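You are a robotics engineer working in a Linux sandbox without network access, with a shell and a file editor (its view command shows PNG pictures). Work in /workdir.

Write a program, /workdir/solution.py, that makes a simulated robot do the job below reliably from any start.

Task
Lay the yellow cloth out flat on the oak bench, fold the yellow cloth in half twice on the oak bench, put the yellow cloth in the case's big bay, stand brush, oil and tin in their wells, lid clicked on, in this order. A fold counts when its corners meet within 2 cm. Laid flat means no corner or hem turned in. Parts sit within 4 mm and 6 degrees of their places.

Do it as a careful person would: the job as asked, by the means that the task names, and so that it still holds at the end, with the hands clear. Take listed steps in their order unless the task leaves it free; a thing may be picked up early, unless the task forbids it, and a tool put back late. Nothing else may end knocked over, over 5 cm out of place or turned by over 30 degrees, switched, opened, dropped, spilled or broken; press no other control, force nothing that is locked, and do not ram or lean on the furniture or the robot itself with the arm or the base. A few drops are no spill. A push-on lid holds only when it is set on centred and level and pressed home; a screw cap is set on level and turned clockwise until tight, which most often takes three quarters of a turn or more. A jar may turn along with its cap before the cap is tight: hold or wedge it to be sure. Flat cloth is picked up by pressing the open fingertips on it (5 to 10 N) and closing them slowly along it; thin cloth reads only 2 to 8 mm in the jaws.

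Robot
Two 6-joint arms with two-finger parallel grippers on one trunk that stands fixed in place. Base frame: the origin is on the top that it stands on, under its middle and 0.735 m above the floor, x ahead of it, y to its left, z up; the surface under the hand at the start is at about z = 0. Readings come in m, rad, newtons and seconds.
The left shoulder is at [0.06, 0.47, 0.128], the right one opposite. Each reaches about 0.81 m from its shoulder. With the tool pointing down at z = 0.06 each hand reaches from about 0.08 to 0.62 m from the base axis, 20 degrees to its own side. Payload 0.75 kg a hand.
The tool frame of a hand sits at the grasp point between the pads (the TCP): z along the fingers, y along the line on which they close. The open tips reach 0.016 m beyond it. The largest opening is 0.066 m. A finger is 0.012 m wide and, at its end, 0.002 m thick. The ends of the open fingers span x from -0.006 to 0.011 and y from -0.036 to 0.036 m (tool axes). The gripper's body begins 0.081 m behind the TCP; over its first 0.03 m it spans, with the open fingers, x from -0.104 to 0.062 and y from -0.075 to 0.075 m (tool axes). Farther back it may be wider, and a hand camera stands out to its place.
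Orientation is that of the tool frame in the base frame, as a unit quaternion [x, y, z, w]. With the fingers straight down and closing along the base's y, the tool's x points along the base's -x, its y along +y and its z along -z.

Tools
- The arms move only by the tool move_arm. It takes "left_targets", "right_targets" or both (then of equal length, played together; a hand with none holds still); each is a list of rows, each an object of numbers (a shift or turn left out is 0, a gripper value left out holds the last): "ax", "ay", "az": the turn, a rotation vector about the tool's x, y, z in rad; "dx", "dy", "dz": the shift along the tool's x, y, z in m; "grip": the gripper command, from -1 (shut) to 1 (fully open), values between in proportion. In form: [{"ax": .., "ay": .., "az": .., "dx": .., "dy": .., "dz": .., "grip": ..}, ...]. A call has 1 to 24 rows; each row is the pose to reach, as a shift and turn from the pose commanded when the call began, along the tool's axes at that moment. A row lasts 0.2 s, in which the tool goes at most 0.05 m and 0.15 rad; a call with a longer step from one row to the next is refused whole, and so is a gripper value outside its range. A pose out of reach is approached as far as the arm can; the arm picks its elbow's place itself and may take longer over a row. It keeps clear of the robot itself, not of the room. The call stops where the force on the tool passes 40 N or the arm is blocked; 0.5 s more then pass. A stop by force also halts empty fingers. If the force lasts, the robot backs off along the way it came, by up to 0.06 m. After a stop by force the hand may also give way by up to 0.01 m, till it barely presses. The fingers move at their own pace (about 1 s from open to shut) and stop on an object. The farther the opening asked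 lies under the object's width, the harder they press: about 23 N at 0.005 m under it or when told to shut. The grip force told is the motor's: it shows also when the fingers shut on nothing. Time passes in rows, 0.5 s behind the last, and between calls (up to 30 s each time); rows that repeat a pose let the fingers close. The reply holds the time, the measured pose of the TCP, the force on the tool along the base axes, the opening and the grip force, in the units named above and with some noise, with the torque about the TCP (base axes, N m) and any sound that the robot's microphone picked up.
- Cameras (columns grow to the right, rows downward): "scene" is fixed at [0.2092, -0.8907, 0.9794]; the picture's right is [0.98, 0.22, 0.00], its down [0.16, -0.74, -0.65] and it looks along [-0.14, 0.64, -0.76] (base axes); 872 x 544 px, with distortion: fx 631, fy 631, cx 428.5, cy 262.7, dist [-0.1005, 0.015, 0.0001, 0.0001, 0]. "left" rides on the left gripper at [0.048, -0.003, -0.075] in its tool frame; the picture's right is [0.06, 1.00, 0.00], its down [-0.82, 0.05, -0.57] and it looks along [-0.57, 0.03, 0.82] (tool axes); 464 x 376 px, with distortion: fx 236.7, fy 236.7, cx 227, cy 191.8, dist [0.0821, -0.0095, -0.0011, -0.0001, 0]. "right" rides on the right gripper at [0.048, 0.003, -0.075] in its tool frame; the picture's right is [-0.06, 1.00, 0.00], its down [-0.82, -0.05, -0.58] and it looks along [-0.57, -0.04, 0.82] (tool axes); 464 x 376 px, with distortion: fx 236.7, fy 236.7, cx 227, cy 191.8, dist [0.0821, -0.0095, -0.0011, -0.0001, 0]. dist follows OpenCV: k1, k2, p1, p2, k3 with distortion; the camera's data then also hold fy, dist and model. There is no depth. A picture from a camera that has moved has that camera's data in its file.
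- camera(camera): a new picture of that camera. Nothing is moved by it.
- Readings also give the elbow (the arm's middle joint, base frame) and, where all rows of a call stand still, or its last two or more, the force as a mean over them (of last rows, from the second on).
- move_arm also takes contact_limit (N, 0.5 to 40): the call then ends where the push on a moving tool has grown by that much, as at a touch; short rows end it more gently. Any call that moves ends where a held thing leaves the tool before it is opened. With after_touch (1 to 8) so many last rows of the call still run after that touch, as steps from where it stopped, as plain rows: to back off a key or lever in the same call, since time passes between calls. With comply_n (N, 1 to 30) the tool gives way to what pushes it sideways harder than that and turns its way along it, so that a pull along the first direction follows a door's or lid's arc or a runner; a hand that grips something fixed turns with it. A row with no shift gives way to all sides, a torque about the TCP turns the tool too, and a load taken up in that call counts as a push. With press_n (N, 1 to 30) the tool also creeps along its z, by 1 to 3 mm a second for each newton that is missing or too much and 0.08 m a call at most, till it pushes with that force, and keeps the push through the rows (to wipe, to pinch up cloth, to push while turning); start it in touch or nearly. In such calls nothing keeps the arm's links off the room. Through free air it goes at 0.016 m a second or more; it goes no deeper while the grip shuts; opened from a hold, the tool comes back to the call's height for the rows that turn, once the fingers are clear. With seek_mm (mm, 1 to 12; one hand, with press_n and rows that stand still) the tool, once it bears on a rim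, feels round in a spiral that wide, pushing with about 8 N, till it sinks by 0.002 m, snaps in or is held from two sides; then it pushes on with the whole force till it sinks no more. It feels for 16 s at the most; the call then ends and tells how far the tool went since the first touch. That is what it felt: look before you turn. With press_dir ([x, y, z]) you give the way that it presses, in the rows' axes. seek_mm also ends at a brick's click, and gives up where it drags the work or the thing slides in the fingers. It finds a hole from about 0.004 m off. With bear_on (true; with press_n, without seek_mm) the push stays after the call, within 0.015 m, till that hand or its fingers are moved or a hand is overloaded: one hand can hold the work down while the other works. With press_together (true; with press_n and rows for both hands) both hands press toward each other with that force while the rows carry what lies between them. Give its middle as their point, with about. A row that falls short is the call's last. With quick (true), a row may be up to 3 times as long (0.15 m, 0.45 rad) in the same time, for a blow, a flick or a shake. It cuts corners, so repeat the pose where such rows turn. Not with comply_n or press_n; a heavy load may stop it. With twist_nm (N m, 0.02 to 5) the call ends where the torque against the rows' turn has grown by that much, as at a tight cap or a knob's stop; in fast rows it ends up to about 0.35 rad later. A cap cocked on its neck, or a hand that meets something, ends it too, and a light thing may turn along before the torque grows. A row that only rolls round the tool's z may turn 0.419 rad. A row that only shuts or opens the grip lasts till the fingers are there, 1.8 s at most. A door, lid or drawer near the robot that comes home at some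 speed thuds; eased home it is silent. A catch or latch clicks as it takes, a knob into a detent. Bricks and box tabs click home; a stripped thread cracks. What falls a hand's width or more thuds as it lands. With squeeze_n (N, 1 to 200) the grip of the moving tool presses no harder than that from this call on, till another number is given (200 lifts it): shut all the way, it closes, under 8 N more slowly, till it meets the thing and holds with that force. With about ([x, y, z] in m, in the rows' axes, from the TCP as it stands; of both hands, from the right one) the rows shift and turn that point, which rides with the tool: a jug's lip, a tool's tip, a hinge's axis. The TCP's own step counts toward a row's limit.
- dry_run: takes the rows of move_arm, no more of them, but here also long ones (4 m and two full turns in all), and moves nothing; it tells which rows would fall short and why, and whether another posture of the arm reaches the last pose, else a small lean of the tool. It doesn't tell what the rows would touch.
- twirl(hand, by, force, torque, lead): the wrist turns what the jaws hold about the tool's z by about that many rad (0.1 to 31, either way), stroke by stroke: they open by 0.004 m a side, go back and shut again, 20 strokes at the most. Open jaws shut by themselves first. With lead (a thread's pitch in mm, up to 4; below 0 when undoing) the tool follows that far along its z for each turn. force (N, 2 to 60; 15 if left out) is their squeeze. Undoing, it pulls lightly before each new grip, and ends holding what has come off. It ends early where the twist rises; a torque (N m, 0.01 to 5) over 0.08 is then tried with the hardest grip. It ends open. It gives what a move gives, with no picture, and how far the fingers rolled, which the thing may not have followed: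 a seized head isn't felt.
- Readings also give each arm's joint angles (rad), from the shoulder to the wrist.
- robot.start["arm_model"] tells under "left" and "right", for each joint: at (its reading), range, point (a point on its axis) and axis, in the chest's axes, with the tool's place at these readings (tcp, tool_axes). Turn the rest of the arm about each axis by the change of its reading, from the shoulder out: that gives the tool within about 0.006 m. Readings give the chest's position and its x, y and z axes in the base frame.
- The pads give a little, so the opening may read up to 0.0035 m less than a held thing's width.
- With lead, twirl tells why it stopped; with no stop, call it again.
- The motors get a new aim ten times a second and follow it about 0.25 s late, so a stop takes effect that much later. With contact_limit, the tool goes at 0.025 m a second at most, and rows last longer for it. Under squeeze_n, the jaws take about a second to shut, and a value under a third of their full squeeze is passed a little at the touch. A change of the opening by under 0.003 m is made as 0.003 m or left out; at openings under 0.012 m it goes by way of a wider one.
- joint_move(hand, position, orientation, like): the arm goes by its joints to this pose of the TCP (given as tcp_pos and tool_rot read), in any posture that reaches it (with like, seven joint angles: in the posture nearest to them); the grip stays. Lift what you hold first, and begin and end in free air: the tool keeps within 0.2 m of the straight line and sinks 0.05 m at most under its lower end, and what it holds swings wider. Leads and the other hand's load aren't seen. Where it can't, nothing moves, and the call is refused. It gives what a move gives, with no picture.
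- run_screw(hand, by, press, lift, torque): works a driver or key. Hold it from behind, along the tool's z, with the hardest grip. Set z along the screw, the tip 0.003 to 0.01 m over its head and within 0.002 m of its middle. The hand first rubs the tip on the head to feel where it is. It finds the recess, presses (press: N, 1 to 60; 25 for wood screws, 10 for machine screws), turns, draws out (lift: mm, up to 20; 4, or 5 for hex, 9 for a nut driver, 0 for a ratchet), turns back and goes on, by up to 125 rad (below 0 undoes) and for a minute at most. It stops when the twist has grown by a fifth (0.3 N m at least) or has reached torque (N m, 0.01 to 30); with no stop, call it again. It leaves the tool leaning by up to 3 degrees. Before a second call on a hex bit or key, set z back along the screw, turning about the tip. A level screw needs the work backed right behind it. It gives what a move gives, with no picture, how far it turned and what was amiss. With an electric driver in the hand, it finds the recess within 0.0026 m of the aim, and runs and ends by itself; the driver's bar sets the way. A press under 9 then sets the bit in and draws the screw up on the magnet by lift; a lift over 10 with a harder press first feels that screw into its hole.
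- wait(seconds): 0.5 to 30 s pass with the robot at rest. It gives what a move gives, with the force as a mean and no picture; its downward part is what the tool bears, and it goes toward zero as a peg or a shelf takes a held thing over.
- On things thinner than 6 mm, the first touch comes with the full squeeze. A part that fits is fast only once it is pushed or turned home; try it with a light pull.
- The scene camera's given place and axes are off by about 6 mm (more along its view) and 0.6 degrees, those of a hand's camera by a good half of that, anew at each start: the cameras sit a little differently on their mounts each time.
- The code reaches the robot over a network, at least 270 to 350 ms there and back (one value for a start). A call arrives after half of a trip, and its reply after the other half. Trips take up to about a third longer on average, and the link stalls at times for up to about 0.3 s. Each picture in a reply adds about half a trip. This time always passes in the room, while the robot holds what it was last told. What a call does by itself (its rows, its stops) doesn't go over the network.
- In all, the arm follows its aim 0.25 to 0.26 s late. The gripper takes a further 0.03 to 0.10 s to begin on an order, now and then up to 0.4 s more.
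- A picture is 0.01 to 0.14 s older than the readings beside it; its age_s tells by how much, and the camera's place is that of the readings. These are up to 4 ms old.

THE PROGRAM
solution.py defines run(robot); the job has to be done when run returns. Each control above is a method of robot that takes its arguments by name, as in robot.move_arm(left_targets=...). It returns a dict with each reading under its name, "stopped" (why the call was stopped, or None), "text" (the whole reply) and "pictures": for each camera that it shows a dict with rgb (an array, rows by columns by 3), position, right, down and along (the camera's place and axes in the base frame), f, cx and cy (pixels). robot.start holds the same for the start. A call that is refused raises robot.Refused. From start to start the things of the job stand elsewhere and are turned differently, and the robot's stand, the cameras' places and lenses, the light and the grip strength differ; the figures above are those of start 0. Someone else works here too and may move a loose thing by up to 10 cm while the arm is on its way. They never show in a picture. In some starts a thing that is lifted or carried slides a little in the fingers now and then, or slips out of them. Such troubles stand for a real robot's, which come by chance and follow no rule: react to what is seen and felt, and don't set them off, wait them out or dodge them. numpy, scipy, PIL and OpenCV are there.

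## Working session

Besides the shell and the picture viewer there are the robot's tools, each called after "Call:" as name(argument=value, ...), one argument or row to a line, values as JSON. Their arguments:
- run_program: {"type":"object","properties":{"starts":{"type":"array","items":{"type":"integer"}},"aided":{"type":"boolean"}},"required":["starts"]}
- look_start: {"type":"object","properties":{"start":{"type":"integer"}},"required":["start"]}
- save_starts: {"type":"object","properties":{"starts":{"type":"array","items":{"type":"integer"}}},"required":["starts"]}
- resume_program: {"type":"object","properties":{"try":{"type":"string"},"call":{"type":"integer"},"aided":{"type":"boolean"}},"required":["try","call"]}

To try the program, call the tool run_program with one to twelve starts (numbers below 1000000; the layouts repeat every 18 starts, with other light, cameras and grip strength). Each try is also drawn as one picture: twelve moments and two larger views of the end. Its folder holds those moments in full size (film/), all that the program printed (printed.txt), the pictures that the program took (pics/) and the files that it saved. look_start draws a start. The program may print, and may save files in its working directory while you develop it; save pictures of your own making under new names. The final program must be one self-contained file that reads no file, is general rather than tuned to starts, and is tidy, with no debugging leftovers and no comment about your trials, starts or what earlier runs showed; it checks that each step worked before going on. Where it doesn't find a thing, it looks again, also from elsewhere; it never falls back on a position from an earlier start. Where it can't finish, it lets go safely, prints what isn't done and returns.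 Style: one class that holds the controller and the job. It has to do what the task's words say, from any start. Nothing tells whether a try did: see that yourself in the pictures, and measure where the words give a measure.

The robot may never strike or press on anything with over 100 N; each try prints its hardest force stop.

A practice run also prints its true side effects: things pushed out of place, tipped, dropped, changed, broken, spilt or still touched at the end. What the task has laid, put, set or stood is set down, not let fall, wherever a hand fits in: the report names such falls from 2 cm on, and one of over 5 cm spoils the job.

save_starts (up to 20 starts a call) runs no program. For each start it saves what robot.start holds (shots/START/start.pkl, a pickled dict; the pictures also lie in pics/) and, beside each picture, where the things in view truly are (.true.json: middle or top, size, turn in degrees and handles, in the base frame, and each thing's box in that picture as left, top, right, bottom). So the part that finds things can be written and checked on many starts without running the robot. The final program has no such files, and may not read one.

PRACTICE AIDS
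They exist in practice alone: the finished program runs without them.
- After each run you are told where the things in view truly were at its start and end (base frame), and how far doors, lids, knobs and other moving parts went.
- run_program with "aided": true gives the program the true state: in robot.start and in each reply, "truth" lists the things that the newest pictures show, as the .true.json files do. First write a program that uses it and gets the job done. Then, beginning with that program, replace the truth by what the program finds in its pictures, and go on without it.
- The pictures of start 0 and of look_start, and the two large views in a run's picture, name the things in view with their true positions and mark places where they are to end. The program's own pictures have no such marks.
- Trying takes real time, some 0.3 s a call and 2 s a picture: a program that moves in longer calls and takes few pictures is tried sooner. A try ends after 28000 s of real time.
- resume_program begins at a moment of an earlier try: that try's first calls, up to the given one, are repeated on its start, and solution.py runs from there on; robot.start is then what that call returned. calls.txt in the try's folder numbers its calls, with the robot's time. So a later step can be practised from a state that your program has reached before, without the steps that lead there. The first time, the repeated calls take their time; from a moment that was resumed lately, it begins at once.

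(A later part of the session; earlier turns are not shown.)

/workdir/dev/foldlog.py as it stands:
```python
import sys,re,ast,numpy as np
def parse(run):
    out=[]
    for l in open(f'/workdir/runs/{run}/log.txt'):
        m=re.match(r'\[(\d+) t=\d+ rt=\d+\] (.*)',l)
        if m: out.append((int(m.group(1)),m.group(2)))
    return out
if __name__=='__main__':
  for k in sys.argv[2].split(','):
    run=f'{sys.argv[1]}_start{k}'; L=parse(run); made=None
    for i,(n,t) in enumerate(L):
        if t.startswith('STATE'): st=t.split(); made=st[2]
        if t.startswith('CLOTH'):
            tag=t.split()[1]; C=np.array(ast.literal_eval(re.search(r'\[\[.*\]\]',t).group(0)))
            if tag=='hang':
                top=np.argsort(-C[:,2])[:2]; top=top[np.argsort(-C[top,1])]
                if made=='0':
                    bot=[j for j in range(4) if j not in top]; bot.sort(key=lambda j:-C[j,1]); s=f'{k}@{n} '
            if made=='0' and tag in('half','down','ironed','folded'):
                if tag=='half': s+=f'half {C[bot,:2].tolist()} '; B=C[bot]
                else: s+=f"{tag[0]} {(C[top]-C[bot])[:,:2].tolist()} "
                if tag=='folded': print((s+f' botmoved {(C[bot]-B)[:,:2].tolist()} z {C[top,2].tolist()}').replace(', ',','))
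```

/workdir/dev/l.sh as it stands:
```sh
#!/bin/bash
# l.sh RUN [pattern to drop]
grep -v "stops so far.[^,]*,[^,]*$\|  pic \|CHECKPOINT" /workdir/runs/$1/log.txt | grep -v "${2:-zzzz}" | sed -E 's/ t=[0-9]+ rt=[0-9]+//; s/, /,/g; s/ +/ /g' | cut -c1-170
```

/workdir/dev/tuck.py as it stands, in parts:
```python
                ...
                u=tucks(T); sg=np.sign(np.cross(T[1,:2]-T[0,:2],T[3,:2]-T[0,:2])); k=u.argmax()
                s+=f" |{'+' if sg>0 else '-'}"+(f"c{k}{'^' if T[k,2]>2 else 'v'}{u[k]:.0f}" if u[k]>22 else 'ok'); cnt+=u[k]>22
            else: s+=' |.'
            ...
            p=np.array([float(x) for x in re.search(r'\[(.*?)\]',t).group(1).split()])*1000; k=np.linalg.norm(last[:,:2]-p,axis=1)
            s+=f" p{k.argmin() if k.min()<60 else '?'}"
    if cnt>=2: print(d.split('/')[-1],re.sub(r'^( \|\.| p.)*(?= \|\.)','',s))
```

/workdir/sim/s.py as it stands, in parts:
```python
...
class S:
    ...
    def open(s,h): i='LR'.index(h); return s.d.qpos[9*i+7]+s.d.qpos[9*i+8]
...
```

```bash
cd /workdir/dev; ls ../runs | sed -n '120,300p' | tr '\n' ' '; echo; python3 tuck.py 032,040,049,050,051,052,073,074,075 2>&1 | grep -v Deprec | cut -c1-260;  python3 ev.py 075 | cut -c1-250
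```

```text
052_start5 052_start6 053_start13 054_start13 055_start13 056_start13 057_start13 058_start13 059_start13 060_start13 061_start13 062_start13 063_start13 064_start13 065_start13 066_start13 067_start1 068_start1 069_start13 070_start13 071_start13 072_start13 073_start0 073_start1 073_start10 073_start11 073_start16 073_start17 073_start2 073_start5 073_start6 073_start7 073_start8 073_start9 074_start0 074_start10 074_start13 074_start14 074_start15 074_start2 074_start20 074_start21 074_start22 074_start3 074_start4 074_start7 075_start0 075_start10 075_start12 075_start13 075_start14 075_start15 075_start2 075_start20 075_start21 075_start22 075_start3 075_start4 076_start1 076_start11 076_start12 076_start15 076_start16 076_start17 076_start3 076_start5 076_start6 076_start7 076_start8 076_start9 
  u=tucks(T); sg=np.sign(np.cross(T[1,:2]-T[0,:2],T[3,:2]-T[0,:2])); k=u.argmax()
040_start4  |. p3 p2 |-c2^63 p0 p0 p0 p1 |-ok p0 p1 |. p? p? |. p0 p1 |-c3^33 p0 p0 p1 |. p? p?
040_start21  |. p3 p? |+c0v101 p2 p2 p2 p1 |+c3v49 p0 p1 |+c3v24 p0 p1 |+c3v22 p0 p1 |+ok p3 p2 |. p1 p? |. p? p? |. p0 p2
052_start1  |. p3 p0 |+c0v119 p2 p1 |+c1v38 p3 p0 |+c1v24 p2 p1 |+c1v35 p3 p0 |+c1v30 p2 p1 |+c1v27 p3 p0 |+c1v25 p2 p1 |+c1v34 p2 p3 |+c1v31 p1 p0 |+c1v31 p2 p3 |+c1v27 p1 p0 |+c1v34 p2 p3 |+c1v33 p3 p0
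052_start4  |. p0 p1 |-c2^76 p0 p1 |-c1v83 p0 p3 |-c1v88 p3 p2 |-ok p0 p1 |. p0 p1 |. p0 p1 |. p3 p2 |+ok p3 p2 |. p1 p? |. p? p? |. p0 p? |. p2 p3
052_start5  |. p0 p1 |-c1v62 p0 p3 |-c1v36 p1 p2 |-c1v38 p0 p3 |-c1v25 p1 p2 |-c1v33 p0 p3 |-c1v26 p1 p2 |-c1v27 p0 p3 |-c1v27 p1 p2 |-c1v33 p0 p3 |-c1v30 p1 p2 |-c1v38 p0 p3 |-c1v31 p1 p2
052_start11  |. p3 p? |+c0v147 p2 p1 |+c1v48 p3 p0 |+c1v25 p2 p1 |+c1v35 p3 p0 |+c1v35 p2 p1 |+c1v22 p3 p0 |+ok p2 p1 |+c1v28 p3 p0 |+c1v23 p2 p1 |+c1v33 p3 p0 |+c1v28 p2 p1 |+c1v36 p3 p0 |+c1v30 p2 p1
052_start12  |. p0 p1 |-c1^40 p0 p3 |-ok p1 p2 |-ok p1 p2 |. p2 p? |. p? |. |. p? |. p1 p3 |. p1 p0 |. p3 p0 |. p1 p0 |-c3v41 p1 p0
052_start14  |. p0 p1 |+ok p3 p2 |. p3 p1 |+c3v27 p0 p1 |+ok p3 p2 |+c3v33 p0 p1 |+c3v30 p3 p2 |+c3v34 p0 p1 |+c3v29 p3 p2 |+c3v26 p0 p1 |+ok p3 p2 |+ok p0 p1 |+ok p3 p2
073_start0  |. p3 p0 |+c0v105 p2 p1 |+ok p2 p1 |+ok p2 p1 |. p1 p0 |-c1v50 p1 p0 |-c1v49 p0 p3 |-ok p0 p3 |-ok
073_start9  |. p2 p1 |+c1^54 p3 p0 |+ok p2 p3 |+ok p2 p3 |. p2 p? |. p2 p1 |-c1^42 p2 p1 |-c1v28
073_start11  |. p2 p1 |+c1v65 p2 p3 |+c1v27 p2 p3 |+ok p2 p3
074_start15  |. p2 p1 |+c1^90 p2 p1 |+c1^92 p2 p3 |+ok p1 p0
074_start22  |. p0 p1 |-c2^71 p0 p1 |-c2^65 p0 p1 |-c2^65 p0 p1 |-c2^70 p0 p1 |. p1 p3 |.
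075_start13  |. p0 p3 |-c0v32 s |-c0v29 p1 p2
075_start14  |. p3 p2 |+c2v35 s |+c2v33 p0 p1 |+ok p3 p2
075_start15  |. p0 p1 |-c1v116 p0 p1 |-c1v119 p0 p3 |-c1v108 s |-c1v119 p0 p1
075_start20  |. p0 p? |-c1^78 s |-c1^72 s |-c1^71 p3 p2 |-ok s |-ok s
0 |@7 30 |@40 83 |@77 97 b[2,15,5,18] str2/2 |@112 98 S0 b[0,5,6,3] F:[8,10] |@149 49 S1 str2/2 >[12,21] >[15,21] |@182 46 S1 F:42 |@214 24 S2 slid:41 |@225 25 S2 str3/3 >41 >19 >18 |@262 25 S2 raised:24 in:28 bay:29 |@283 25 S2 IN BAY True
2 |@7 30 |@39 72 |@80 98 b[17,2,16,6] str2/2 |@116 96 S0 b[3,3,7,6] F:[16,6] |@154 51 S1 slid:[16,5] |@167 50 S1 str2/2 >[31,11] >[18,6] |@200 47 FORCED F:40 |@233 25 S2 slid:40 |@242 25 S2 str3/3 >43 >9 >10 |@283 25 S2 raised:9 in:11 bay:11 |@304 26
3 |@9 28 |@41 46 |@71 76 |@108 97 b[24,8,3,4] str1/1 |@132 95 S0 b[16,7,3,5] F:[11,12] |@166 49 S1 slid:[10,14] |@181 49 S1 str2/2 >[11,34] >[10,26] |@209 46 FORCED F:27 |@242 25 S2 slid:27 |@253 25 S2 str3/3 >32 >27 >27 |@291 25 S2 raised:29 in:39 b
4 |@7 26 |@43 50 |@80 88 |@116 99 S0 b[4,14,5,4] str1/1 |@139 97 S0 b[5,12,4,5] F:[4,22] |@177 52 S1 str1/2 >[0,22] |@196 47 FORCED F:46 |@230 28 S2 slid:49 |@241 28 S2 str3/3 >48 >45 >34 |@278 28 S2 raised:39 in:46 bay:45 |@299 27 S2 IN BAY False
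10 |@10 31 |@46 86 |@83 98 b[16,1,7,6] str1/1 |@109 97 b[3,2,9,6] |@146 98 S0 b[8,7,6,8] |@161 98 S0 b[8,6,7,4] |@174 98 S0 b[6,7,3,1] F:[9,13] |@212 50 S1 slid:[9,12] |@225 50 S1 str1/2 >[9,13] |@249 47 FORCED F:35 |@283 26 S2 slid:35 |@294 26 S2 st
12 |@7 35 |@43 44 |@73 69 |@105 79 |@135 92 b[18,20,29,14] str2/2 |@169 95 S0 b[3,11,11,8] F:[17,19] |@207 47 S1 str2/2 >[11,32] >[3,25] |@242 45 FORCED F:30 |@276 24 S2 slid:34 |@286 25 S2 str3/3 >32 >41 >43 UNFINISHED time
13 |@10 30 |@48 43 |@86 85 |@121 96 b[5,9,3,18] str1/1 |@143 95 S0 b[3,10,4,11] F:[32,10] |@180 50 S1 str2/2 >[30,9] >[31,6] |@211 45 FORCED F:28 |@245 26 S2 slid:26 |@254 26 S2 str3/3 >27 >30 >29 |@293 26 S2 raised:34 in:49 bay:48 |@314 28 IN BAY Fa
14 |@10 30 |@59 93 b[2,7,8,15] str1/1 |@79 92 b[2,8,10,4] |@114 97 S0 b[5,9,6,0] F:[5,13] |@148 50 S1 slid:[3,13] |@163 50 S1 str2/2 >[4,21] >[3,18] |@191 46 FORCED F:21 |@225 25 S2 slid:25 |@235 25 S2 str3/3 >24 >20 >18 |@273 25 S2 raised:34 in:50 b
15 |@7 34 |@42 39 |@82 86 |@117 89 b[14,1,15,39] |@157 93 b[28,1,45,7] str2/2 |@189 90 b[32,9,43,9] UNFINISHED time
20 |@7 30 |@41 46 |@73 95 b[1,56,10,2] str1/1 |@97 95 b[1,46,9,2] str1/1 |@117 95 b[1,45,9,2] |@152 97 S0 b[2,16,8,6] str1/1 |@175 96 b[0,16,8,6] str1/1 UNFINISHED time
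21 |@7 28 |@40 44 |@79 94 b[1,4,8,20] str1/1 |@98 94 b[3,6,18,1] str1/1 |@121 93 b[5,9,9,0] |@157 99 S0 b[1,4,4,8] F:[9,9] |@194 50 S1 str2/2 >[21,4] >[21,3] |@228 46 FORCED F:33 |@263 23 FORCED slid:33 |@273 24 S2 str3/3 >37 >44 >46 UNFINISHED time
22 |@10 26 |@45 47 miss miss |@93 76 |@130 98 S0 b[9,3,6,1] F:[11,6] |@164 50 S1 slid:[11,6] |@180 50 S1 str2/2 >[1,14] >[2,5] |@215 46 FORCED F:24 |@248 25 S2 slid:22 |@259 26 S2 str3/3 >21 >24 >25 |@300 26 S2 UNFINISHED time
```

```bash
cd /workdir/dev; sed -i 's/if cnt>=2: print/if cnt>=int(sys.argv[2]) and (len(sys.argv)<4 or d.split("start")[1] in sys.argv[3].split(",")): print/; s/np.sign(np.cross(T\[1,:2\]-T\[0,:2\],T\[3,:2\]-T\[0,:2\]))/np.sign(np.linalg.det([T[1,:2]-T[0,:2],T[3,:2]-T[0,:2]]))/' tuck.py; python3 - <<'E'
import re
s=open('tuck.py').read()
s=s.replace("""(f"c{k}{'^' if T[k,2]>2 else 'v'}{u[k]:.0f}" if u[k]>22 else 'ok')""","""(''.join(f"c{k}{'^' if T[k,2]>2 else 'v'}{u[k]:.0f}" for k in range(4) if u[k]>20 and u[k]>0.3*u.max()) or 'ok')""")
s=s.replace("""re.sub(r'^( \\|\\.| p.)*(?= \\|\\.)','',s)""","s")
s=s.replace("""s+=f" p{k.argmin() if k.min()<60 else '?'}\"""","""s+=f" p{k.argmin() if k.min()<60 else '?'}"+(f"({k.min():.0f})" if 14<k.min()<60 else '')""")
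open('tuck.py','w').write(s)
E
python3 tuck.py 049,052,073,074,075,076 0 1,11,12,16,5,14 2>&1 | sort -t_ -k2,2 -s | cut -c1-230
```

```text
049_start1 
052_start1  |. p3 p0(51) |+c0v119c1v67c3v70 p2 p1(35) |+c0v24c1v38 p3 p0 |+c1v24 p2 p1(19) |+c1v35 p3 p0 |+c1v30 p2 p1(30) |+c1v27 p3 p0 |+c1v25 p2 p1 |+c1v34 p2 p3(17) |+c1v31 p1(24) p0 |+c1v31 p2 p3(16) |+c1v27 p1(25) p0 |+c1v34
076_start1  |. p3 p0(52) |+c0v114c1v76c3v66 p2 p1(35) |+c1v48c2^28 s |+c0v21c1v48c2^28 s |+c0v24c1v50c2^27 p3 p0 |+c1v36c2^21 s |+c0v22c1v46c2^22 s |+c0v24c1v50c2^22 p2 p3(17)
073_start1  |. p3 p0(53) |+c0v46c3v38 p2 p1 |+ok p3 p0
049_start11 
076_start11  |. p3 p? |+c0v112c1v59c3v69 p2 p1(29) |+c0^26c1v45c2^23 s |+c0^21c1v39c2^22 s |+c1v41c2^23 p2 p3 |+c1v38 s |+c1v34 s
052_start11  |. p3 p? |+c0v147c1v89c3v81 p2 p1(38) |+c0v25c1v48c2^25 p3 p0 |+c1v25 p2 p1(15) |+c1v35 p3 p0 |+c1v35 p2 p1(21) |+c1v22 p3 p0 |+ok p2 p1 |+c1v28 p3 p0 |+c1v23 p2 p1(26) |+c1v33 p3 p0 |+c0v20c1v28 p2 p1(35) |+c1v36 p3 
073_start11  |. p3 p? |. p2 p1(42) |+c0v55c1v65c2^30c3v20 p2 p3 |+c1v27 p2 p3 |+ok p2 p3
049_start12 
052_start12  |. p3 p1(41) |. p0 p1 |. p0 p1(34) |-c1^40c2v36 p0 p3(15) |-ok p1 p2 |-ok p1 p2 |. p2 p? |. p? |. |. p? |. p1 p3(38) |. p1(29) p0(18) |. p3(23) p0(16) |. p1 p0 |-c0v36c2v23c3v41 p1 p0
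075_start12  |. p3 p1(41) |. p0 p1(25) |. p3 p2(54) |. p0 p1(30) |-c0v28c1v58c2^59c3v29 s |-ok p0 p1(18)
076_start12  |. p3 p1(41) |. p0 p1(28) |. p0(23) p3 |-c0^24c2v22c3v28 s |-c0v24c1v21c2v22c3v25 s |-c0v30c3v33 p1(20) p2 |-c0v22c3v25 s
075_start14  |. p3 p2 |+c1v25c2v35 s |+c1v27c2v33 p0 p1 |+ok p3 p2
052_start14  |. p3 p2 |. p0 p1 |+ok p3 p2 |. p3 p1 |+c3v27 p0 p1 |+ok p3 p2 |+c0^22c3v33 p0 p1 |+c3v30 p3(31) p2 |+c0^22c3v34 p0 p1 |+c0v21c3v29 p3(17) p2 |+c3v26 p0 p1 |+c3v21 p3(23) p2 |+c3v21 p0 p1(28) |+ok p3(17) p2
074_start14  |. p3 p2 |. p3 p0 |+ok p2 p1
049_start16 
076_start16  |. p3(26) p1(33) |. p0 p1(47) |-c1v62c2v46 p0 p3(24) |-c3v22 s |-c3v31 s |-c3v31 p1 p2 |-c3v27 s
073_start16  |. p3(27) p1(34) |. p0 p1(39) |. p0(16) p1(17) |. p3(24) p2 |-ok p3 p2
049_start5 
052_start5  |. p3 p1(42) |. p0 p1(46) |-c1v62c2^36 p0 p3 |-c1v36 p1(35) p2 |-c1v38c2^24 p0 p3 |-c1v25 p1(17) p2(15) |-c1v33 p0 p3 |-c1v26 p1(30) p2 |-c0^21c1v27 p0 p3 |-c0^27c1v27 p1(16) p2 |-c0^22c1v33 p0 p3 |-c1v30 p1(22) p2 |-c
076_start5  |. p3 p1(42) |. p2 p1(42) |. p3 p? |. p2 p1(39) |. p2 p3 |+ok s |+ok p1 p0
073_start5  |. p3 p2(36) |+c2v21c3^25 p0 p1 |+ok p0 p1
```

```bash
cd /workdir/dev; cat parts/60_things_do.py
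```

```text
    # ------------------------------------------------------------------ handling the things

    def plan_grasp(self, hand, name, goal, yaws=None):
        """How a hand takes a thing and how it is turned at the goal for its foot, the thing staying upright; or None."""
        thing = THINGS[name]
        opening = min(OPEN, thing.width + 0.024)
        plans = []
        for tilt in (0.0, 0.15, -0.15, 0.3, -0.3, 0.45, -0.45):
            ends = []
            for foot, jaws, allowed in ((self.feet[name], opening, None), (goal, thing.width + 0.009, yaws)):
                waist = heading(foot[:2] - SHOULDERS[hand])
                rated = [(-1.0, 0.0)]
                for yaw in waist + np.arange(-2.4, 2.41, 0.2) if allowed is None else waist + wrap(allowed - waist):
                    poses = [(foot + z * UP, hand_down(yaw, tilt * along(yaw))) for z in (thing.hold, 0.105)]
                    if all(self.slack(hand, *pose) > 0.07 and room_gap(*pose) > 0.01 for pose in poses):
                        gap = self.things_gap(*poses[0], jaws, name)
                        rated.append((min(gap, 0.012) - 0.001 * abs(yaw - waist) - 0.003 * self.chance.random() * self.retry, yaw))
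                ends.append(max(rated))
            rating = min(ends)[0] - 0.02 * abs(tilt) - 0.005 * self.chance.random() * self.retry
            if min(ends)[0] > -0.004:
                first, last = (hand_down(yaw, tilt * along(yaw)) for _, yaw in ends)
                plans.append(SimpleNamespace(hand=hand, name=name, rating=rating, yaw=ends[0][1], tilt=tilt,
                                             first=first, last=last, opening=opening))
                if rating > 0.008 - 0.02 * abs(tilt):
                    break
        return max(plans, key=lambda plan: plan.rating, default=None)

    def holds(self, plan):
        return abs(self.opening(plan.hand) - THINGS[plan.name].width + 0.0015) < 0.006

    def grasp(self, plan):
        """Look at a thing, come down on it and close the jaws; says whether they hold it."""
        hand, name = plan.hand, plan.name
        view = self.look_beside(hand, self.feet[name], plan.yaw)
        foot = view and self.sight(view, name, self.feet[name], 0.12)
        if foot is None or norm(foot - self.feet[name]) > 0.015:
            self.feet[name] = self.feet[name] if foot is None else foot
            self.find(name)
            return False
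        self.feet[name] = foot
        thing = THINGS[name]
        stopped = (self.travel(hand, foot + 0.105 * UP, plan.first, plan.opening, height=0.105)
                   or self.go(hand, (foot + (thing.height + 0.01) * UP, plan.first), step=0.02))
        if not stopped:
            self.settle(hand)
            stopped = self.go(hand, (foot + max(thing.hold, 0.012) * UP, plan.first), step=0.005, contact_limit=20)
        if not stopped and thing.hold < 0.012:
            self.descend(hand, 0.02, trimmed=0.007)
            foot = at(foot, min(self.pose(hand)[0][2], foot[2] + 0.007))
            self.go(hand, (foot + thing.hold * UP, plan.first))
        if not stopped and norm(self.pose(hand)[0] - foot - thing.hold * UP) < 0.007:
            self.settle(hand, within=0.0015, tries=1)
            self.st(hand, 'at grasp')
            self.set_jaws([hand], [0.0] * 3, squeeze_n=20)
            tip, rotation = self.pose(hand)
            plan.held = rotation.T @ (foot - tip) * [1, 0, 1]
            self.tt(plan, 'closed')
            if self.holds(plan):
                del self.feet[name]
                return True
        self.release(plan, self.feet[name])
        return False

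    def held_foot(self, plan):
        tip, rotation = self.pose(plan.hand)
        return tip + rotation @ plan.held

    def bring(self, plan, foot, **options):
        """Move the held thing's foot straight to a point."""
        return self.go(plan.hand, (foot - plan.last @ plan.held, plan.last), **options)

    def carry(self, plan, foot):
        """Take the held thing to where its foot is at `foot`, as low as the way allows; says whether it is still held."""
        hand, thing = plan.hand, THINGS[plan.name]
        start, end = self.pose(hand), (foot - plan.last @ plan.held, plan.last)
        first, last = (np.array([norm(way), heading(way)]) for way in (start[0][:2] - SHOULDERS[hand], end[0][:2] - SHOULDERS[hand]))
        count = 2 + int(max(norm(end[0] - start[0]) / 0.02, norm(turn_of(start[1].T @ end[1])) / 0.12))
        rotations = [start[1]] + [rotation for _, rotation in self.between(hand, start, end, count)]
        self.make_room(other(hand), end)
        there, ways = self.pose(other(hand)), []
        for bulge in (0.0, 0.05, -0.05, 0.1, -0.1):
            points, lifts, cost = [], [], 0.02 * abs(bulge)
            for share, rotation in zip(np.linspace(0, 1, count + 1), rotations):
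                radius, angle = first + share * (last - first) + [bulge * np.sin(np.pi * share), 0.0]
                tip = at(SHOULDERS[hand] + radius * along(angle), -(rotation @ plan.held)[2])
                base = edge_ring(tip + rotation @ plan.held, thing.radius + 0.004, 10)[0]
                lowest = 0.012 + 1.5 * self.ground(base).max()
                lifts.append(next((lift for lift in (lowest, 0.045, 0.095) if self.clearance(base + lift * UP) > 0.006
                                   and self.things_gap(tip + lift * UP, rotation, thing.width) > 0.006), 0.095))
                pose = (tip + lifts[-1] * UP, rotation)
                cost += lifts[-1] / count + (min(self.slack(hand, *pose) - 0.03, room_gap(*pose), hands_gap(pose, there)) < 0.008)
                points.append(tip)
            lifts = -minimum_filter1d(-np.array(lifts), 3)
            ways.append((cost, [(tip + lift * UP, rotation) for tip, lift, rotation in zip(points, lifts, rotations)]))
        self.note("carry", [round(c, 3) for c, _ in ways])
        stopped = self.go(hand, *min(ways, key=lambda way: way[0])[1], end, step=0.025)
        self.tt(plan, 'carried')
        if not stopped and self.holds(plan):
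            return True
        self.abandon(plan)
        return False

    def release(self, plan, foot):
        """Open the jaws a little and draw the hand up off the thing."""
        thing = THINGS[plan.name]
        self.set_jaws([plan.hand], [min(OPEN, max(thing.width + 0.01, self.opening(plan.hand)))] * 2, squeeze_n=200)
        tip, rotation = self.pose(plan.hand)
        self.go(plan.hand, *[(at(tip, max(tip[2], z)), rotation) for z in (foot[2] + thing.height + 0.01, 0.11)], step=0.015)
        self.feet[plan.name] = foot

    def abandon(self, plan):
        """Set down what the jaws still hold, right where they are, and look where the thing is."""
        foot = self.held_foot(plan)
        foot[2] = self.ground(foot)
        if self.holds(plan):
            rotation = self.pose(plan.hand)[1]
            self.go(plan.hand, (foot + 0.01 * UP - rotation @ plan.held, rotation), step=0.005, contact_limit=15)
            self.descend(plan.hand, 0.035)
        self.release(plan, foot)
        self.find(plan.name)

    def shift(self, name, spots):
        """Stand a thing on the first of these spots of the bench that is free and that a hand can take it to."""
        others = [foot for known, foot in self.feet.items() if known != name]
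        spots = [at(spot, 0.0) for spot in spots]
        spots.sort(key=lambda spot: -min([0.09] + [norm(spot - foot) for foot in others]))
        plans = ((spot, self.plan_grasp(hand, name, spot)) for spot in spots[:6] for hand in HANDS)
        spot, plan = next(((spot, plan) for spot, plan in plans if plan), (None, None))
        if plan is None:
            raise Unfinished(f"the {name} stands where no hand can take it")
        self.note("shift", name, plan.hand, self.feet[name], spot, round(plan.yaw, 2), plan.tilt, round(plan.rating, 4))
        if self.grasp(plan) and self.carry(plan, spot + 0.012 * UP):
            self.descend(plan.hand, 0.022)
            self.tt(plan, 'down')
            self.release(plan, at(self.held_foot(plan), 0.0))
            self.tt(plan, 'released')

    def clear_bench(self):
        """Move the things that stand in the cloth's way to the left end of the bench."""
        for tries_left in range(11, -1, -1):
            hindering = [name for name, thing in THINGS.items()
                         if -0.3 < self.feet[name][1] < 0.31 + 0.6 * thing.height and name not in self.packed]
            if not hindering:
                break
            if not tries_left:
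                raise Unfinished("the things could not be cleared out of the cloth's way")
            if self.heap is None:
                self.park(*HANDS)
                cloth = self.map_cloth([self.look("scene")], 0.01)
                self.heap = cloth and cv2.distanceTransform(1 - cloth.mask, cv2.DIST_L2, 3) * 0.001
            name = max(hindering, key=lambda name: self.feet[name][1] + THINGS[name].height)
            self.retry = tries_left < 7
            self.shift(name, sorted(STORE_SPOTS, key=lambda spot: norm(spot - self.feet[name][:2]) - 0.7 * spot[1]))
        self.heap, self.retry = None, False

    def place_of(self, name):
        """Where a thing's foot belongs."""
        if name == "lid":
            return self.feet["tin"] + LID_SEAT * UP
        return self.from_case([*WELLS[name][:2], CASE_FLOOR])

    def plan_seat(self, name):
        """The grasp by which the right hand puts a thing in its place; the wide ones go in cornerwise between the walls."""
        turns = np.pi / 4 + np.arange(4) * np.pi / 2 if name in ("tin", "lid") else np.arange(0.0, 2 * np.pi, 0.2)
        return self.plan_grasp("right", name, self.place_of(name), self.case[2] + turns)

    def line_up(self, plan):
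        """Where the held thing has to go down, or None.

        It is held a little beyond that place, so that one picture shows its base and, behind it, the rim that it is to meet.
        """
        name = plan.name
        place = self.place_of(name)
        rim = ((THINGS["tin"].height - LID_SEAT, THINGS["tin"].rims[0][1], 0.05, 1.1, "wax") if name == "lid"
               else (CASE_BLOCK - CASE_FLOOR, WELLS[name][2], 0.05, 1.1, "dark"))
        self.bring(plan, at(place - 0.013 * plan.last[:, 0], 0.042), step=0.01)
        view = self.look(plan.hand)
        foot = self.match(view, THINGS[name].base, around(self.held_foot(plan), 0.006, 0.001), 0.3)
        seen = self.match(view, [rim], around(place, 0.008, 0.001), 0.3)
        self.note("in hand", None if foot is None else ((foot - self.held_foot(plan)) * 1000).round(1), "place", None if seen is None else ((seen - place) * 1000).round(1))
        self.rel(plan, foot, seen)
        if foot is not None:
            tip, rotation = self.pose(plan.hand)
            plan.held = rotation.T @ (foot - tip)
        return seen if self.holds(plan) else None

    def insert(self, plan):
        """Set the held thing into its well, or the lid over the tin, feeling round if it bears on the rim."""
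        rim = CASE_FLOOR + THINGS["tin"].height if plan.name == "lid" else CASE_BLOCK
        for offset in ((0, 0), (1, 0), (-1, 0), (0, 1), (0, -1), (2, 0), (-2, 0)):
            place = self.line_up(plan)
            if place is None:
                break
            self.bring(plan, at(place[:2] + plan.last[:2, :2] @ offset * 0.0015, rim + 0.011), step=0.006)
            self.settle(plan.hand, within=0.0006)
            self.descend(plan.hand, rim + 0.017 - place[2], step=0.0015, trimmed=0.013)
            self.tt(plan, 'lowered')
            if self.holds(plan) and self.held_foot(plan)[2] < (rim + place[2]) / 2 + 0.001:
                return True
            self.bring(plan, at(self.held_foot(plan), rim + 0.012), step=0.008)
        return False

    def in_place(self, plan):
        """Look whether a thing that has been let go hides the red floor of its well, or the lid lies on the tin."""
        name = plan.name
        view = self.look(plan.hand)
        self.follow_case(view, WELLS.get(name, WELLS["tin"]))
        place = self.place_of(name)
        if name == "lid":
            foot = self.match(view, THINGS[name].rims, around(place + 0.002 * UP, 0.012, 0.002), 0.4)
            self.note("in place", name, None if foot is None else ((foot - place) * 1000).round(1))
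            return foot is not None and norm((foot - place)[:2]) < 0.005
        well = project(view, edge_ring(at(place, CASE_BLOCK), 0.6 * WELLS[name][2], 24)[0])
        self.note("well red", sample(view.case_red, well).mean())
        return sample(view.case_red, well).mean() < 0.2

    def click_lid(self, plan):
        """Press the lid home with the shut fingertips, in the middle and then round it; says whether it has snapped on."""
        hand, top = plan.hand, self.place_of("lid") + THINGS["lid"].height * UP
        rotation = self.upright(hand, top, heading(-plan.last[:, 0]))
        self.go(hand, *[(top + 0.06 * UP, rotation, 0.0)] * 3, step=0.015)
        for x, y, push in ((0, 0, 12), (0, 0, 22), (1, 0, 16), (-1, 0, 16), (0, 1, 16), (0, -1, 16)):
            self.go(hand, (top + [0.014 * x, 0.014 * y, 0.012], rotation), step=0.015)
            self.descend(hand, 0.024, step=0.0015, push=push, trimmed=0.006)
            self.tt(plan, 'pressed')
            self.go(hand, (at(self.pose(hand)[0], top[2] + 0.012), rotation), step=0.008)
            if "snap" in self.heard:
                break
        self.go(hand, (top + 0.08 * UP, rotation), step=0.015)
        return "snap" in self.heard

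    def seat(self, plan):
        """Take a thing from the bench to its place in the case; says whether it is there."""
        name = plan.name
        self.park("left")
        self.note("seat", name, self.feet[name], round(plan.yaw, 2), plan.tilt, round(plan.rating, 4), round(heading(-plan.last[:, 0]), 2))
        if not self.grasp(plan):
            return False
        start = self.held_foot(plan)
        if not self.carry(plan, at(self.place_of(name) - 0.013 * plan.last[:, 0], 0.044)):
            return False
        self.heard = ""
        if not self.insert(plan):
            if self.holds(plan):
                self.bring(plan, at(self.held_foot(plan), 0.044), step=0.01)
                plan.last = plan.first
                if not self.carry(plan, at(start, 0.012)):
                    return False
            self.abandon(plan)
            self.find_case()
            return False
        self.release(plan, self.place_of(name))
        self.tt(plan, 'released')
        self.packed.append(name)
        tip, rotation = self.pose(plan.hand)
        back = (tip + rotation[:, 0] * [0.025, 0.025, 0.0], rotation, OPEN)
        self.go(plan.hand, back if room_gap(*back[:2]) > 0.01 else (tip, rotation, OPEN), step=0.01)
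        if (self.in_place(plan) or "snap" in self.heard) and (name != "lid" or self.click_lid(plan)):
            return True
        self.packed.remove(name)
        self.find(name)
        return False

    def pack(self, name):
        """Put a thing in its place in the case, by way of the bench's middle if only the left hand reaches it."""
        for attempt in range(8):
            self.retry = attempt > 2
            plan = self.plan_seat(name)
            if plan is None or abs(plan.tilt) > 0.2 or self.feet[name][2] > 0.0:
                self.shift(name, RELAY_SPOTS)
            elif self.seat(plan):
                return
        raise Unfinished(f"the {name} could not be put in its place")
```

```bash
cd /workdir/dev; for s in 7 9 6 8; do echo == $s; ./l.sh 076_start$s | sed -n '/PACK lid/,$p' | grep -v "CLOTH\|carry\|shift" | tail -16 | cut -c1-230; done; cat exp5.py | head -40
```

```text
== 7
[652] REL lid measured-true fwd -0.3 left 0.2 dz 4 tilt 1
[669] descend right [2. 2. 3. 4. 4. 3. 6. 7. 4. 4. 4. 6. 9.] [2.3 2.3 2.3 2.7] [ 0.125 -0.2241 0.0259]
[669] lowered lid true [127,-221,21] tilt 0 model [126,-224,23] open 0.056 F [0.8,-0.1,8.9] OFF [-1,1] case [240,-289],-90.0
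[670] ! ['heard: snap']
[671] released lid true [127,-221,22] tilt 0 model [124,-228,105] open 0.0661 F [-0.7,-0.2,-5.5] OFF [-1,1] case [240,-289],-90.0
[673] case [ 0.3 0.2 -0.6] 86 88 53.0
[673] match blue [0.99] [ 0.1259 -0.224 0.022 ]
[673] in place lid [-0.6 2.2 2. ]
[683] descend right [ 3. 4. 5. 4. 4. 5. 12. 20.] [1.6 1.5 2.3 3.7] [ 0.1267 -0.2247 0.0357]
[683] pressed lid true [128,-221,21] tilt 0 model [127,-225,33] open 0.0 F [-1.6,-2.4,20.5] OFF [0,0] case [240,-289],-90.0
[687] final tin ([128,-222,18],0,[0.005,0.03]) model [126,-226,4]
[687] final lid ([128,-222,28],0,[0.022,0.034]) model [126,-226,20]
[687] final oil ([129,-293,45],0,[0.005,0.085]) model [125,-296,4]
[687] final brush ([128,-356,37],0,[0.005,0.069]) model [125,-359,4]
[687] GAPS end [(0,1,63),(0,2,52),(0,3,24),(1,2,12),(1,3,42),(2,3,30)]
[687] END
== 9
[744] REL lid measured-true fwd -1.3 left -0.2 dz 3 tilt 0
[761] descend right [0. 5. 5. 4. 4. 5. 4. 5. 5. 5. 4. 7. 9.] [2.7 3.2 2.2 3.5] [ 0.1262 -0.2215 0.0317]
[761] lowered lid true [126,-226,21] tilt 1 model [127,-222,24] open 0.0555 F [0.1,0.6,8.7] OFF [1,0] case [238,-291],-90.0
[762] ! ['heard: snap']
[763] released lid true [126,-225,22] tilt 0 model [126,-224,101] open 0.0655 F [1.0,1.1,-5.7] OFF [1,1] case [238,-291],-90.0
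[765] case [ 2.3 -1.5 -6.7] 65 68 46.0
[765] match blue [0.96] [ 0.1263 -0.2224 0.022 ]
[765] in place lid [-1.1 1.5 2. ]
[775] descend right [ 4. 4. 5. 5. 4. 9. 14. 20.] [-0.8 0.2 1.7 3. ] [ 0.1288 -0.2243 0.035 ]
[775] pressed lid true [126,-225,21] tilt 0 model [130,-225,27] open 0.0 F [-1.4,-2.8,19.5] OFF [0,0] case [238,-291],-90.0
[780] final tin ([126,-225,18],0,[0.005,0.03]) model [128,-224,4]
[780] final lid ([126,-225,28],0,[0.022,0.034]) model [128,-224,20]
[780] final oil ([126,-295,45],0,[0.005,0.085]) model [128,-294,4]
[780] final brush ([126,-359,37],0,[0.005,0.069]) model [128,-357,4]
[780] GAPS end [(0,1,22),(0,2,23),(0,3,14),(1,2,3),(1,3,13),(2,3,12)]
[780] END
== 6
[763] REL lid measured-true fwd -0.4 left 0.6 dz 0 tilt 0
[781] descend right [ 3. 4. 4. 5. 4. 4. 3. 4. 4. 5. 4. 4. 4. 4. 13.] [1.1 2.2 1.9 2.8] [ 0.1253 -0.2229 0.0249]
[781] lowered lid true [128,-224,21] tilt 0 model [125,-224,20] open 0.0561 F [-0.1,0.3,13.0] OFF [0,0] case [240,-290],-90.0
[783] released lid true [129,-224,22] tilt 0 model [124,-226,103] open 0.0659 F [-0.2,0.2,-5.5] OFF [1,0] case [240,-290],-90.0
[785] case [0.4 1.8 5.4] 41 76 29.0
[785] match blue [0.91] [ 0.124 -0.2248 0.022 ]
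[785] in place lid [ 2. -1.4 2. ]
[797] ! ['heard: snap']
[798] descend right [ 5. 4. 5. 5. 4. 4. 4. 5. 8. 13. 18.] [1.5 2.7 3. 4.4] [ 0.1221 -0.2226 0.0319]
[798] pressed lid true [129,-224,20] tilt 0 model [122,-224,27] open 0.0 F [-1.0,-1.3,18.2] OFF [0,0] case [240,-290],-90.0
[802] final tin ([129,-224,18],0,[0.005,0.03]) model [122,-223,4]
[802] final lid ([129,-224,26],0,[0.02,0.032]) model [122,-223,20]
[802] final oil ([128,-294,45],0,[0.005,0.085]) model [123,-293,4]
[802] final brush ([128,-357,37],0,[0.005,0.069]) model [124,-356,4]
[802] GAPS end [(0,1,5),(0,2,7),(0,3,8),(1,2,3),(1,3,6),(2,3,8)]
[802] END
== 8
[582] REL lid measured-true fwd -0.8 left -0.3 dz 3 tilt 0
[596] descend right [2. 4. 2. 2. 2. 3. 7. 3. 1. 3. 6. 8.] [0.4 1.8 2. 3.3] [ 0.123 -0.219 0.0287]
[596] lowered lid true [129,-220,20] tilt 4 model [122,-221,25] open 0.0551 F [-0.1,-0.9,7.5] OFF [-1,0] case [241,-288],-90.0
[598] released lid true [129,-221,22] tilt 0 model [122,-222,104] open 0.0661 F [-1.2,0.8,-5.2] OFF [-1,-1] case [241,-288],-90.0
[600] case [0.2 0.3 2.3] 83 96 53.0
[600] match blue [0.99] [ 0.1201 -0.2211 0.022 ]
[600] in place lid [1. 1.8 2. ]
[610] ! ['heard: snap']
[610] descend right [ 4. 1. -2. 2. 3. 6. 13. 18.] [1.3 1.3 2.2 2.8] [ 0.1207 -0.2206 0.0348]
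[610] pressed lid true [130,-220,20] tilt 0 model [120,-222,31] open 0.0 F [0.4,-2.8,18.5] OFF [0,0] case [241,-288],-90.0
[614] final tin ([130,-220,18],0,[0.005,0.03]) model [120,-223,4]
[614] final lid ([130,-220,26],0,[0.02,0.032]) model [120,-223,20]
[614] final oil ([129,-292,45],0,[0.005,0.085]) model [120,-293,4]
[614] final brush ([128,-355,37],0,[0.005,0.069]) model [119,-356,4]
[614] GAPS end [(0,1,2),(0,2,15),(0,3,33),(1,2,15),(1,3,33),(2,3,22)]
[614] END
from exp4 import *
class P(M):
    def tt(s,plan,tag):
        name=plan.name
        try: t=s.tr(name)
        except Exception: return s.say('no truth',name)
        f=at(t['centre'],t['foot_top_z'][0]); line=f'{tag} {name} true {mm(f)} tilt {t["tilt"]} model {mm(s.held_foot(plan))} open {s.opening(plan.hand)} F {s.reading[plan.hand+"_force"]}'
        c=s.thing('care case')
        if c and f[1]<-.15:
            cs=np.r_[c['centre'][:2],np.radians(c['yaw']+90)]
            if name=='lid' and s.thing('wax tin'): g=np.array(s.thing('wax tin')['centre'])
            else: g=s.from_case([*WELLS[name if name!='lid' else 'tin'][:2],0],cs)
            line+=f' OFF {mm((f-g)[:2])} case {mm(cs[:2])},{c["yaw"]}'
        s.say(line)
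    def rel(s,plan,foot,seen):
        if foot is None or seen is None or not s.truth: return
        try:
            t=s.tr(plan.name); c=s.thing('care case'); cs=np.r_[c['centre'][:2],np.radians(c['yaw']+90)]
            g=np.array(s.tr('tin')['centre']) if plan.name=='lid' else s.from_case([*WELLS[plan.name][:2],0],cs)
            e=((foot-seen)-(np.array(t['centre'])-g))[:2]; f=-unit(plan.last[:2,0])
            s.say('REL',plan.name,'measured-true fwd %.1f left %.1f'%(e@f*1e3,cross(f,e)*1e3),'dz',mm(foot[2]-t['foot_top_z'][0]),'tilt',t['tilt'])
        except Exception as x: s.say('rel?',repr(x))
    def things(s):
        for n in THINGS:
            t=s.thing(FULL[n]); s.say('  final',n,t and (mm(t['centre']),t['tilt'],t['foot_top_z']),'model',mm(s.feet.get(n,np.zeros(3))))
```

```bash
cd /workdir/runs; ls 076_start7; for d in $(grep -l "pressed lid" */log.txt | xargs -n1 dirname); do echo -n "$d: "; grep -h "lowered lid\|pressed lid\|snap\|final lid\|released lid true \[1[23]" $d/log.txt | sed -E 's/.*heard: snap.*/SNAP/; s/.*(lowered|pressed|released) lid true \[[-0-9]+, ?[-0-9]+, ?([0-9]+)\] tilt ([0-9]+).*F \[[-0-9.]+, [-0-9.]+, ([-0-9.]+)\].*/\1 z\2 t\3 F\4;/; s/.*final lid \(\[[-0-9]+, [-0-9]+, ([0-9]+)\].*/END \1/' | tr '\n' ' '; echo; done | cut -c1-220
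```

```text
calls.txt
ck_118.pkl
ck_151.pkl
ck_188.pkl
ck_224.pkl
ck_245.pkl
ck_284.pkl
ck_299.pkl
ck_331.pkl
ck_350.pkl
ck_367.pkl
ck_401.pkl
ck_402.pkl
ck_79.pkl
ck_84.pkl
film
film.png
log.pkl
log.txt
pics
printed.txt
solution.py
050_start5: released z22 t0 F-5.0; SNAP pressed z20 t0 F35.7; END 26 
051_start0: SNAP released z20 t0 F-4.4; pressed z20 t0 F9.8; pressed z20 t0 F4.8; pressed z20 t0 F4.6; 
051_start10: released z0 t0 F-5.2; SNAP released z20 t0 F-6.0; pressed z20 t0 F1.5; pressed z20 t0 F5.0; pressed z20 t0 F4.9; END 26 
051_start7: released z22 t0 F-5.0; SNAP pressed z20 t0 F26.8; END 26 
051_start8: SNAP released z20 t0 F-4.4; pressed z20 t0 F20.9; pressed z20 t0 F30.4; pressed z20 t0 F30.8; 
051_start9: released z22 t0 F-5.9; SNAP pressed z20 t0 F-0.5; END 26 
076_start1: lowered z21 t0 F12.0; released z22 t0 F-5.2; SNAP pressed z20 t0 F19.9; END 26 
076_start11: lowered z21 t0 F10.5; released z22 t0 F-5.4; SNAP pressed z20 t0 F24.0; END 26 
076_start15: lowered z21 t1 F8.2; lowered z21 t0 F8.2; lowered z24 t6 F8.1; lowered z21 t2 F9.0; lowered z21 t0 F11.7; lowered z21 t0 F9.4; lowered z21 t0 F12.7; lowered z21 t1 F8.5; lowered z21 t0 F9.0; lowered z20 t5 F
076_start17: lowered z21 t0 F10.7; released z22 t0 F-5.2; SNAP pressed z20 t0 F23.1; END 26 
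076_start5: lowered z21 t0 F13.3; released z22 t0 F-4.3; SNAP pressed z20 t0 F24.4; END 26 
076_start6: lowered z21 t0 F13.0; released z22 t0 F-5.5; SNAP pressed z20 t0 F18.2; END 26 
076_start7: lowered z21 t0 F8.9; SNAP released z22 t0 F-5.5; pressed z21 t0 F20.5; END 28 
076_start8: lowered z20 t4 F7.5; released z22 t0 F-5.2; SNAP pressed z20 t0 F18.5; END 26 
076_start9: lowered z21 t1 F8.7; SNAP released z22 t0 F-5.7; pressed z21 t0 F19.5; END 28 
```

```bash
cd /workdir/dev; ./l.sh 076_start15 | sed -n '/PACK lid/,$p' | grep "descend\|lowered\|at grasp\|closed\|seat\|final lid\|snap" | cut -c1-150 | head -40; grep -h "lowered" ../runs/076*/log.txt | sed -E 's/.*lowered (\w+) true \[[-0-9]+, [-0-9]+, ([-0-9]+)\] tilt ([0-9]+) model \[[-0-9]+, [-0-9]+, ([-0-9]+)\].*/\1 \2 \4/' | sort | uniq -c | tr '\n' ';'
```

```text
[516] descend left [ 3. 3. 3. 3. 4. 10.] [1. 1.1 1.2 2.5] [0.406 0.3993 0.0025]
[518] at grasp left [0.403 0.4003 0.0025] off [-3.3 0.2 -3.9] F [-1.6,-0.7,-1.2] open 0.0655 0.0
[519] closed lid true [410,397,0] tilt 0 model [406,400,2] open 0.0553 F [-0.2,0.6,-0.2]
[528] descend left [0. 0. 2. 2. 3. 2.] [2.8 3.2 3.3 3.6] [ 0.2168 -0.0174 0.0039]
[531] seat lid [ 0.2178 -0.0207 0. ] 1.23 0.0 0.0045 0.78
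[544] descend right [-0. -1. -0. -1. 3.] [1.3 2.1 2.2 3.6] [ 0.2198 -0.0231 0.0056]
[546] at grasp right [ 0.2197 -0.0223 0.0106] off [1. 0.4 0.9] F [-0.9,-3.0,-4.8] open 0.0658 0.1
[547] closed lid true [220,-24,0] tilt 1 model [219,-23,6] open 0.0535 F [0.8,1.4,-0.6]
[558] descend right [-2. -0. 4. 4. 7.] [4.5 1.6 3.5 5.3] [ 0.2211 -0.0218 0.0114]
[566] seat lid [ 0.22 -0.0237 0. ] 1.23 0.0 0.0045 0.79
[577] descend right [2. 1. 2.] [0.8 2.9 3.6] [ 0.221 -0.0238 0.0096]
[579] at grasp right [ 0.2202 -0.0253 0.0093] off [-0.5 -0.6 -1.7] F [2.4,6.5,-2.6] open 0.0655 0.1
[580] closed lid true [222,-26,0] tilt 0 model [221,-25,7] open 0.0555 F [1.5,5.4,0.0]
[589] descend right [-3. -2. 2.] [0.2 2.5 4.7] [ 0.221 -0.0264 0.0116]
[597] seat lid [ 0.2203 -0.0226 0. ] 1.23 0.0 0.0019 2.36
[609] descend right [-0. 2. 0. 0.] [-1.8 0.1 -0.3 1.5] [ 0.2205 -0.024 0.0055]
[611] at grasp right [ 0.2196 -0.0254 0.0067] off [-1. -1.5 -2.8] F [-1.2,-2.7,-4.2] open 0.066 0.1
[612] closed lid true [222,-24,0] tilt 0 model [220,-24,6] open 0.055 F [0.8,2.8,0.3]
[626] descend right [-0. 1. 1. 5. 6. 5. 6. 4. 6. 8.] [1.2 0.6 0.8 1.5] [ 0.1268 -0.2235 0.0285]
[626] lowered lid true [126,-223,21] tilt 1 model [126,-222,27] open 0.055 F [1.8,-1.1,8.2] OFF [-1,0] case [240,-290],-90.0
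[643] descend right [0. 2. 4. 6. 4. 4. 5. 4. 6. 8.] [0.9 0.8 0.5 1.5] [ 0.1273 -0.2254 0.0285]
[643] lowered lid true [127,-225,21] tilt 0 model [126,-223,27] open 0.055 F [0.9,0.8,8.2] OFF [0,0] case [240,-290],-90.0
[654] descend right [0. 2. 4. 4. 7. 8.] [1.2 1.2 1.5 1.7] [ 0.1245 -0.2227 0.0346]
[654] lowered lid true [124,-223,24] tilt 6 model [124,-221,33] open 0.055 F [-1.2,1.0,8.1] OFF [-3,2] case [240,-290],-90.0
[672] descend right [1. 2. 5. 5. 7. 4. 4. 4. 4. 6. 9.] [1. 1.5 2.1 2.7] [ 0.1269 -0.2254 0.0281]
[672] lowered lid true [126,-225,21] tilt 2 model [124,-223,26] open 0.055 F [0.1,0.7,9.0] OFF [-1,0] case [240,-290],-90.0
[683] descend right [-1. 2. 5. 5. 10.] [5.4 2.1 3.8 4.4] [ 0.2202 -0.0246 0.0064]
[691] seat lid [ 0.2193 -0.0219 0. ] 0.63 0.0 -0.0003 0.79
[704] descend right [2. 4. 2. 3. 3. 4. 9.] [-0.3 0.2 0.7 2.7] [ 0.2192 -0.0241 0.0007]
[706] at grasp right [ 0.2192 -0.0243 0.0037] off [-0.7 -0.7 -1. ] F [-0.8,-1.9,-3.7] open 0.066 0.0
[707] closed lid true [222,-24,0] tilt 0 model [220,-24,1] open 0.0558 F [0.9,3.5,-0.2]
[718] descend right [-3. 0. 1. 2. 2.] [4.6 1. 2.6 4.4] [ 0.22 -0.0266 0.0083]
[726] seat lid [ 0.2188 -0.0255 0. ] 1.43 0.0 0.003 0.79
[739] descend right [2. 3. 2. 1. 3. 4.] [-0.6 -1.1 0.7 2.1] [ 0.2213 -0.0251 0.0021]
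[741] at grasp right [ 0.2199 -0.0281 0.0035] off [ 0.2 -2. -2.6] F [-1.2,-1.8,-4.9] open 0.0658 0.0
[742] closed lid true [221,-27,0] tilt 0 model [220,-26,2] open 0.056 F [0.6,1.6,0.5]
[751] descend right [-2. -1. 1.] [2. 4.5 6.4] [ 0.2219 -0.0289 0.0127]
[759] seat lid [ 0.2222 -0.0262 0. ] 1.22 0.0 -0.0005 2.36
[772] descend right [1. 0. 2. 3. 3. 4. 9.] [-0.3 0.6 2. 3. ] [ 0.223 -0.027 0.001]
[774] at grasp right [ 0.2221 -0.0293 0.0033] off [-0.6 -1.4 -1.7] F [-0.6,-2.9,-3.4] open 0.066 0.0
      1 brush 15 16;      1 brush 16 15;      1 brush 16 16;      4 brush 17 16;      1 brush 17 17;      1 brush 18 16;      1 brush 19 19;      1 brush 21 21;      2 brush 22 21;      1 brush 22 22;      2 brush 23 22;      1 brush 24 23;      4 brush 26 25;      2 brush 26 26;      2 brush 27 26;      1 brush 27 27;      1 brush 28 28;      1 brush 29 27;      1 brush 32 30;      1 brush 5 0;      1 brush 5 1;      2 brush 5 2;      4 brush 5 3;      3 brush 5 6;      1 lid 20 25;      1 lid 20 27;      2 lid 21 20;      1 lid 21 22;      1 lid 21 23;      3 lid 21 24;      1 lid 21 25;      8 lid 21 26;      2 lid 21 27;      1 lid 24 33;      1 lid 27 33;      1 oil 16 15;      2 oil 17 13;      5 oil 17 16;      3 oil 18 17;      1 oil 22 21;      2 oil 25 24;      2 oil 27 26;      4 oil 28 27;      2 oil 29 28;      1 oil 30 28;      2 oil 30 29;      1 oil 30 30;      2 oil 32 31;      1 oil 5 1;      3 oil 5 2;      2 oil 5 3;      2 oil 5 4;      2 oil 5 5;      1 oil 5 6;      1 tin 17 16;      1 tin 5 2;      3 tin 5 3;      3 tin 5 4;      2 tin 5 5;      1 tin 8 5;
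```

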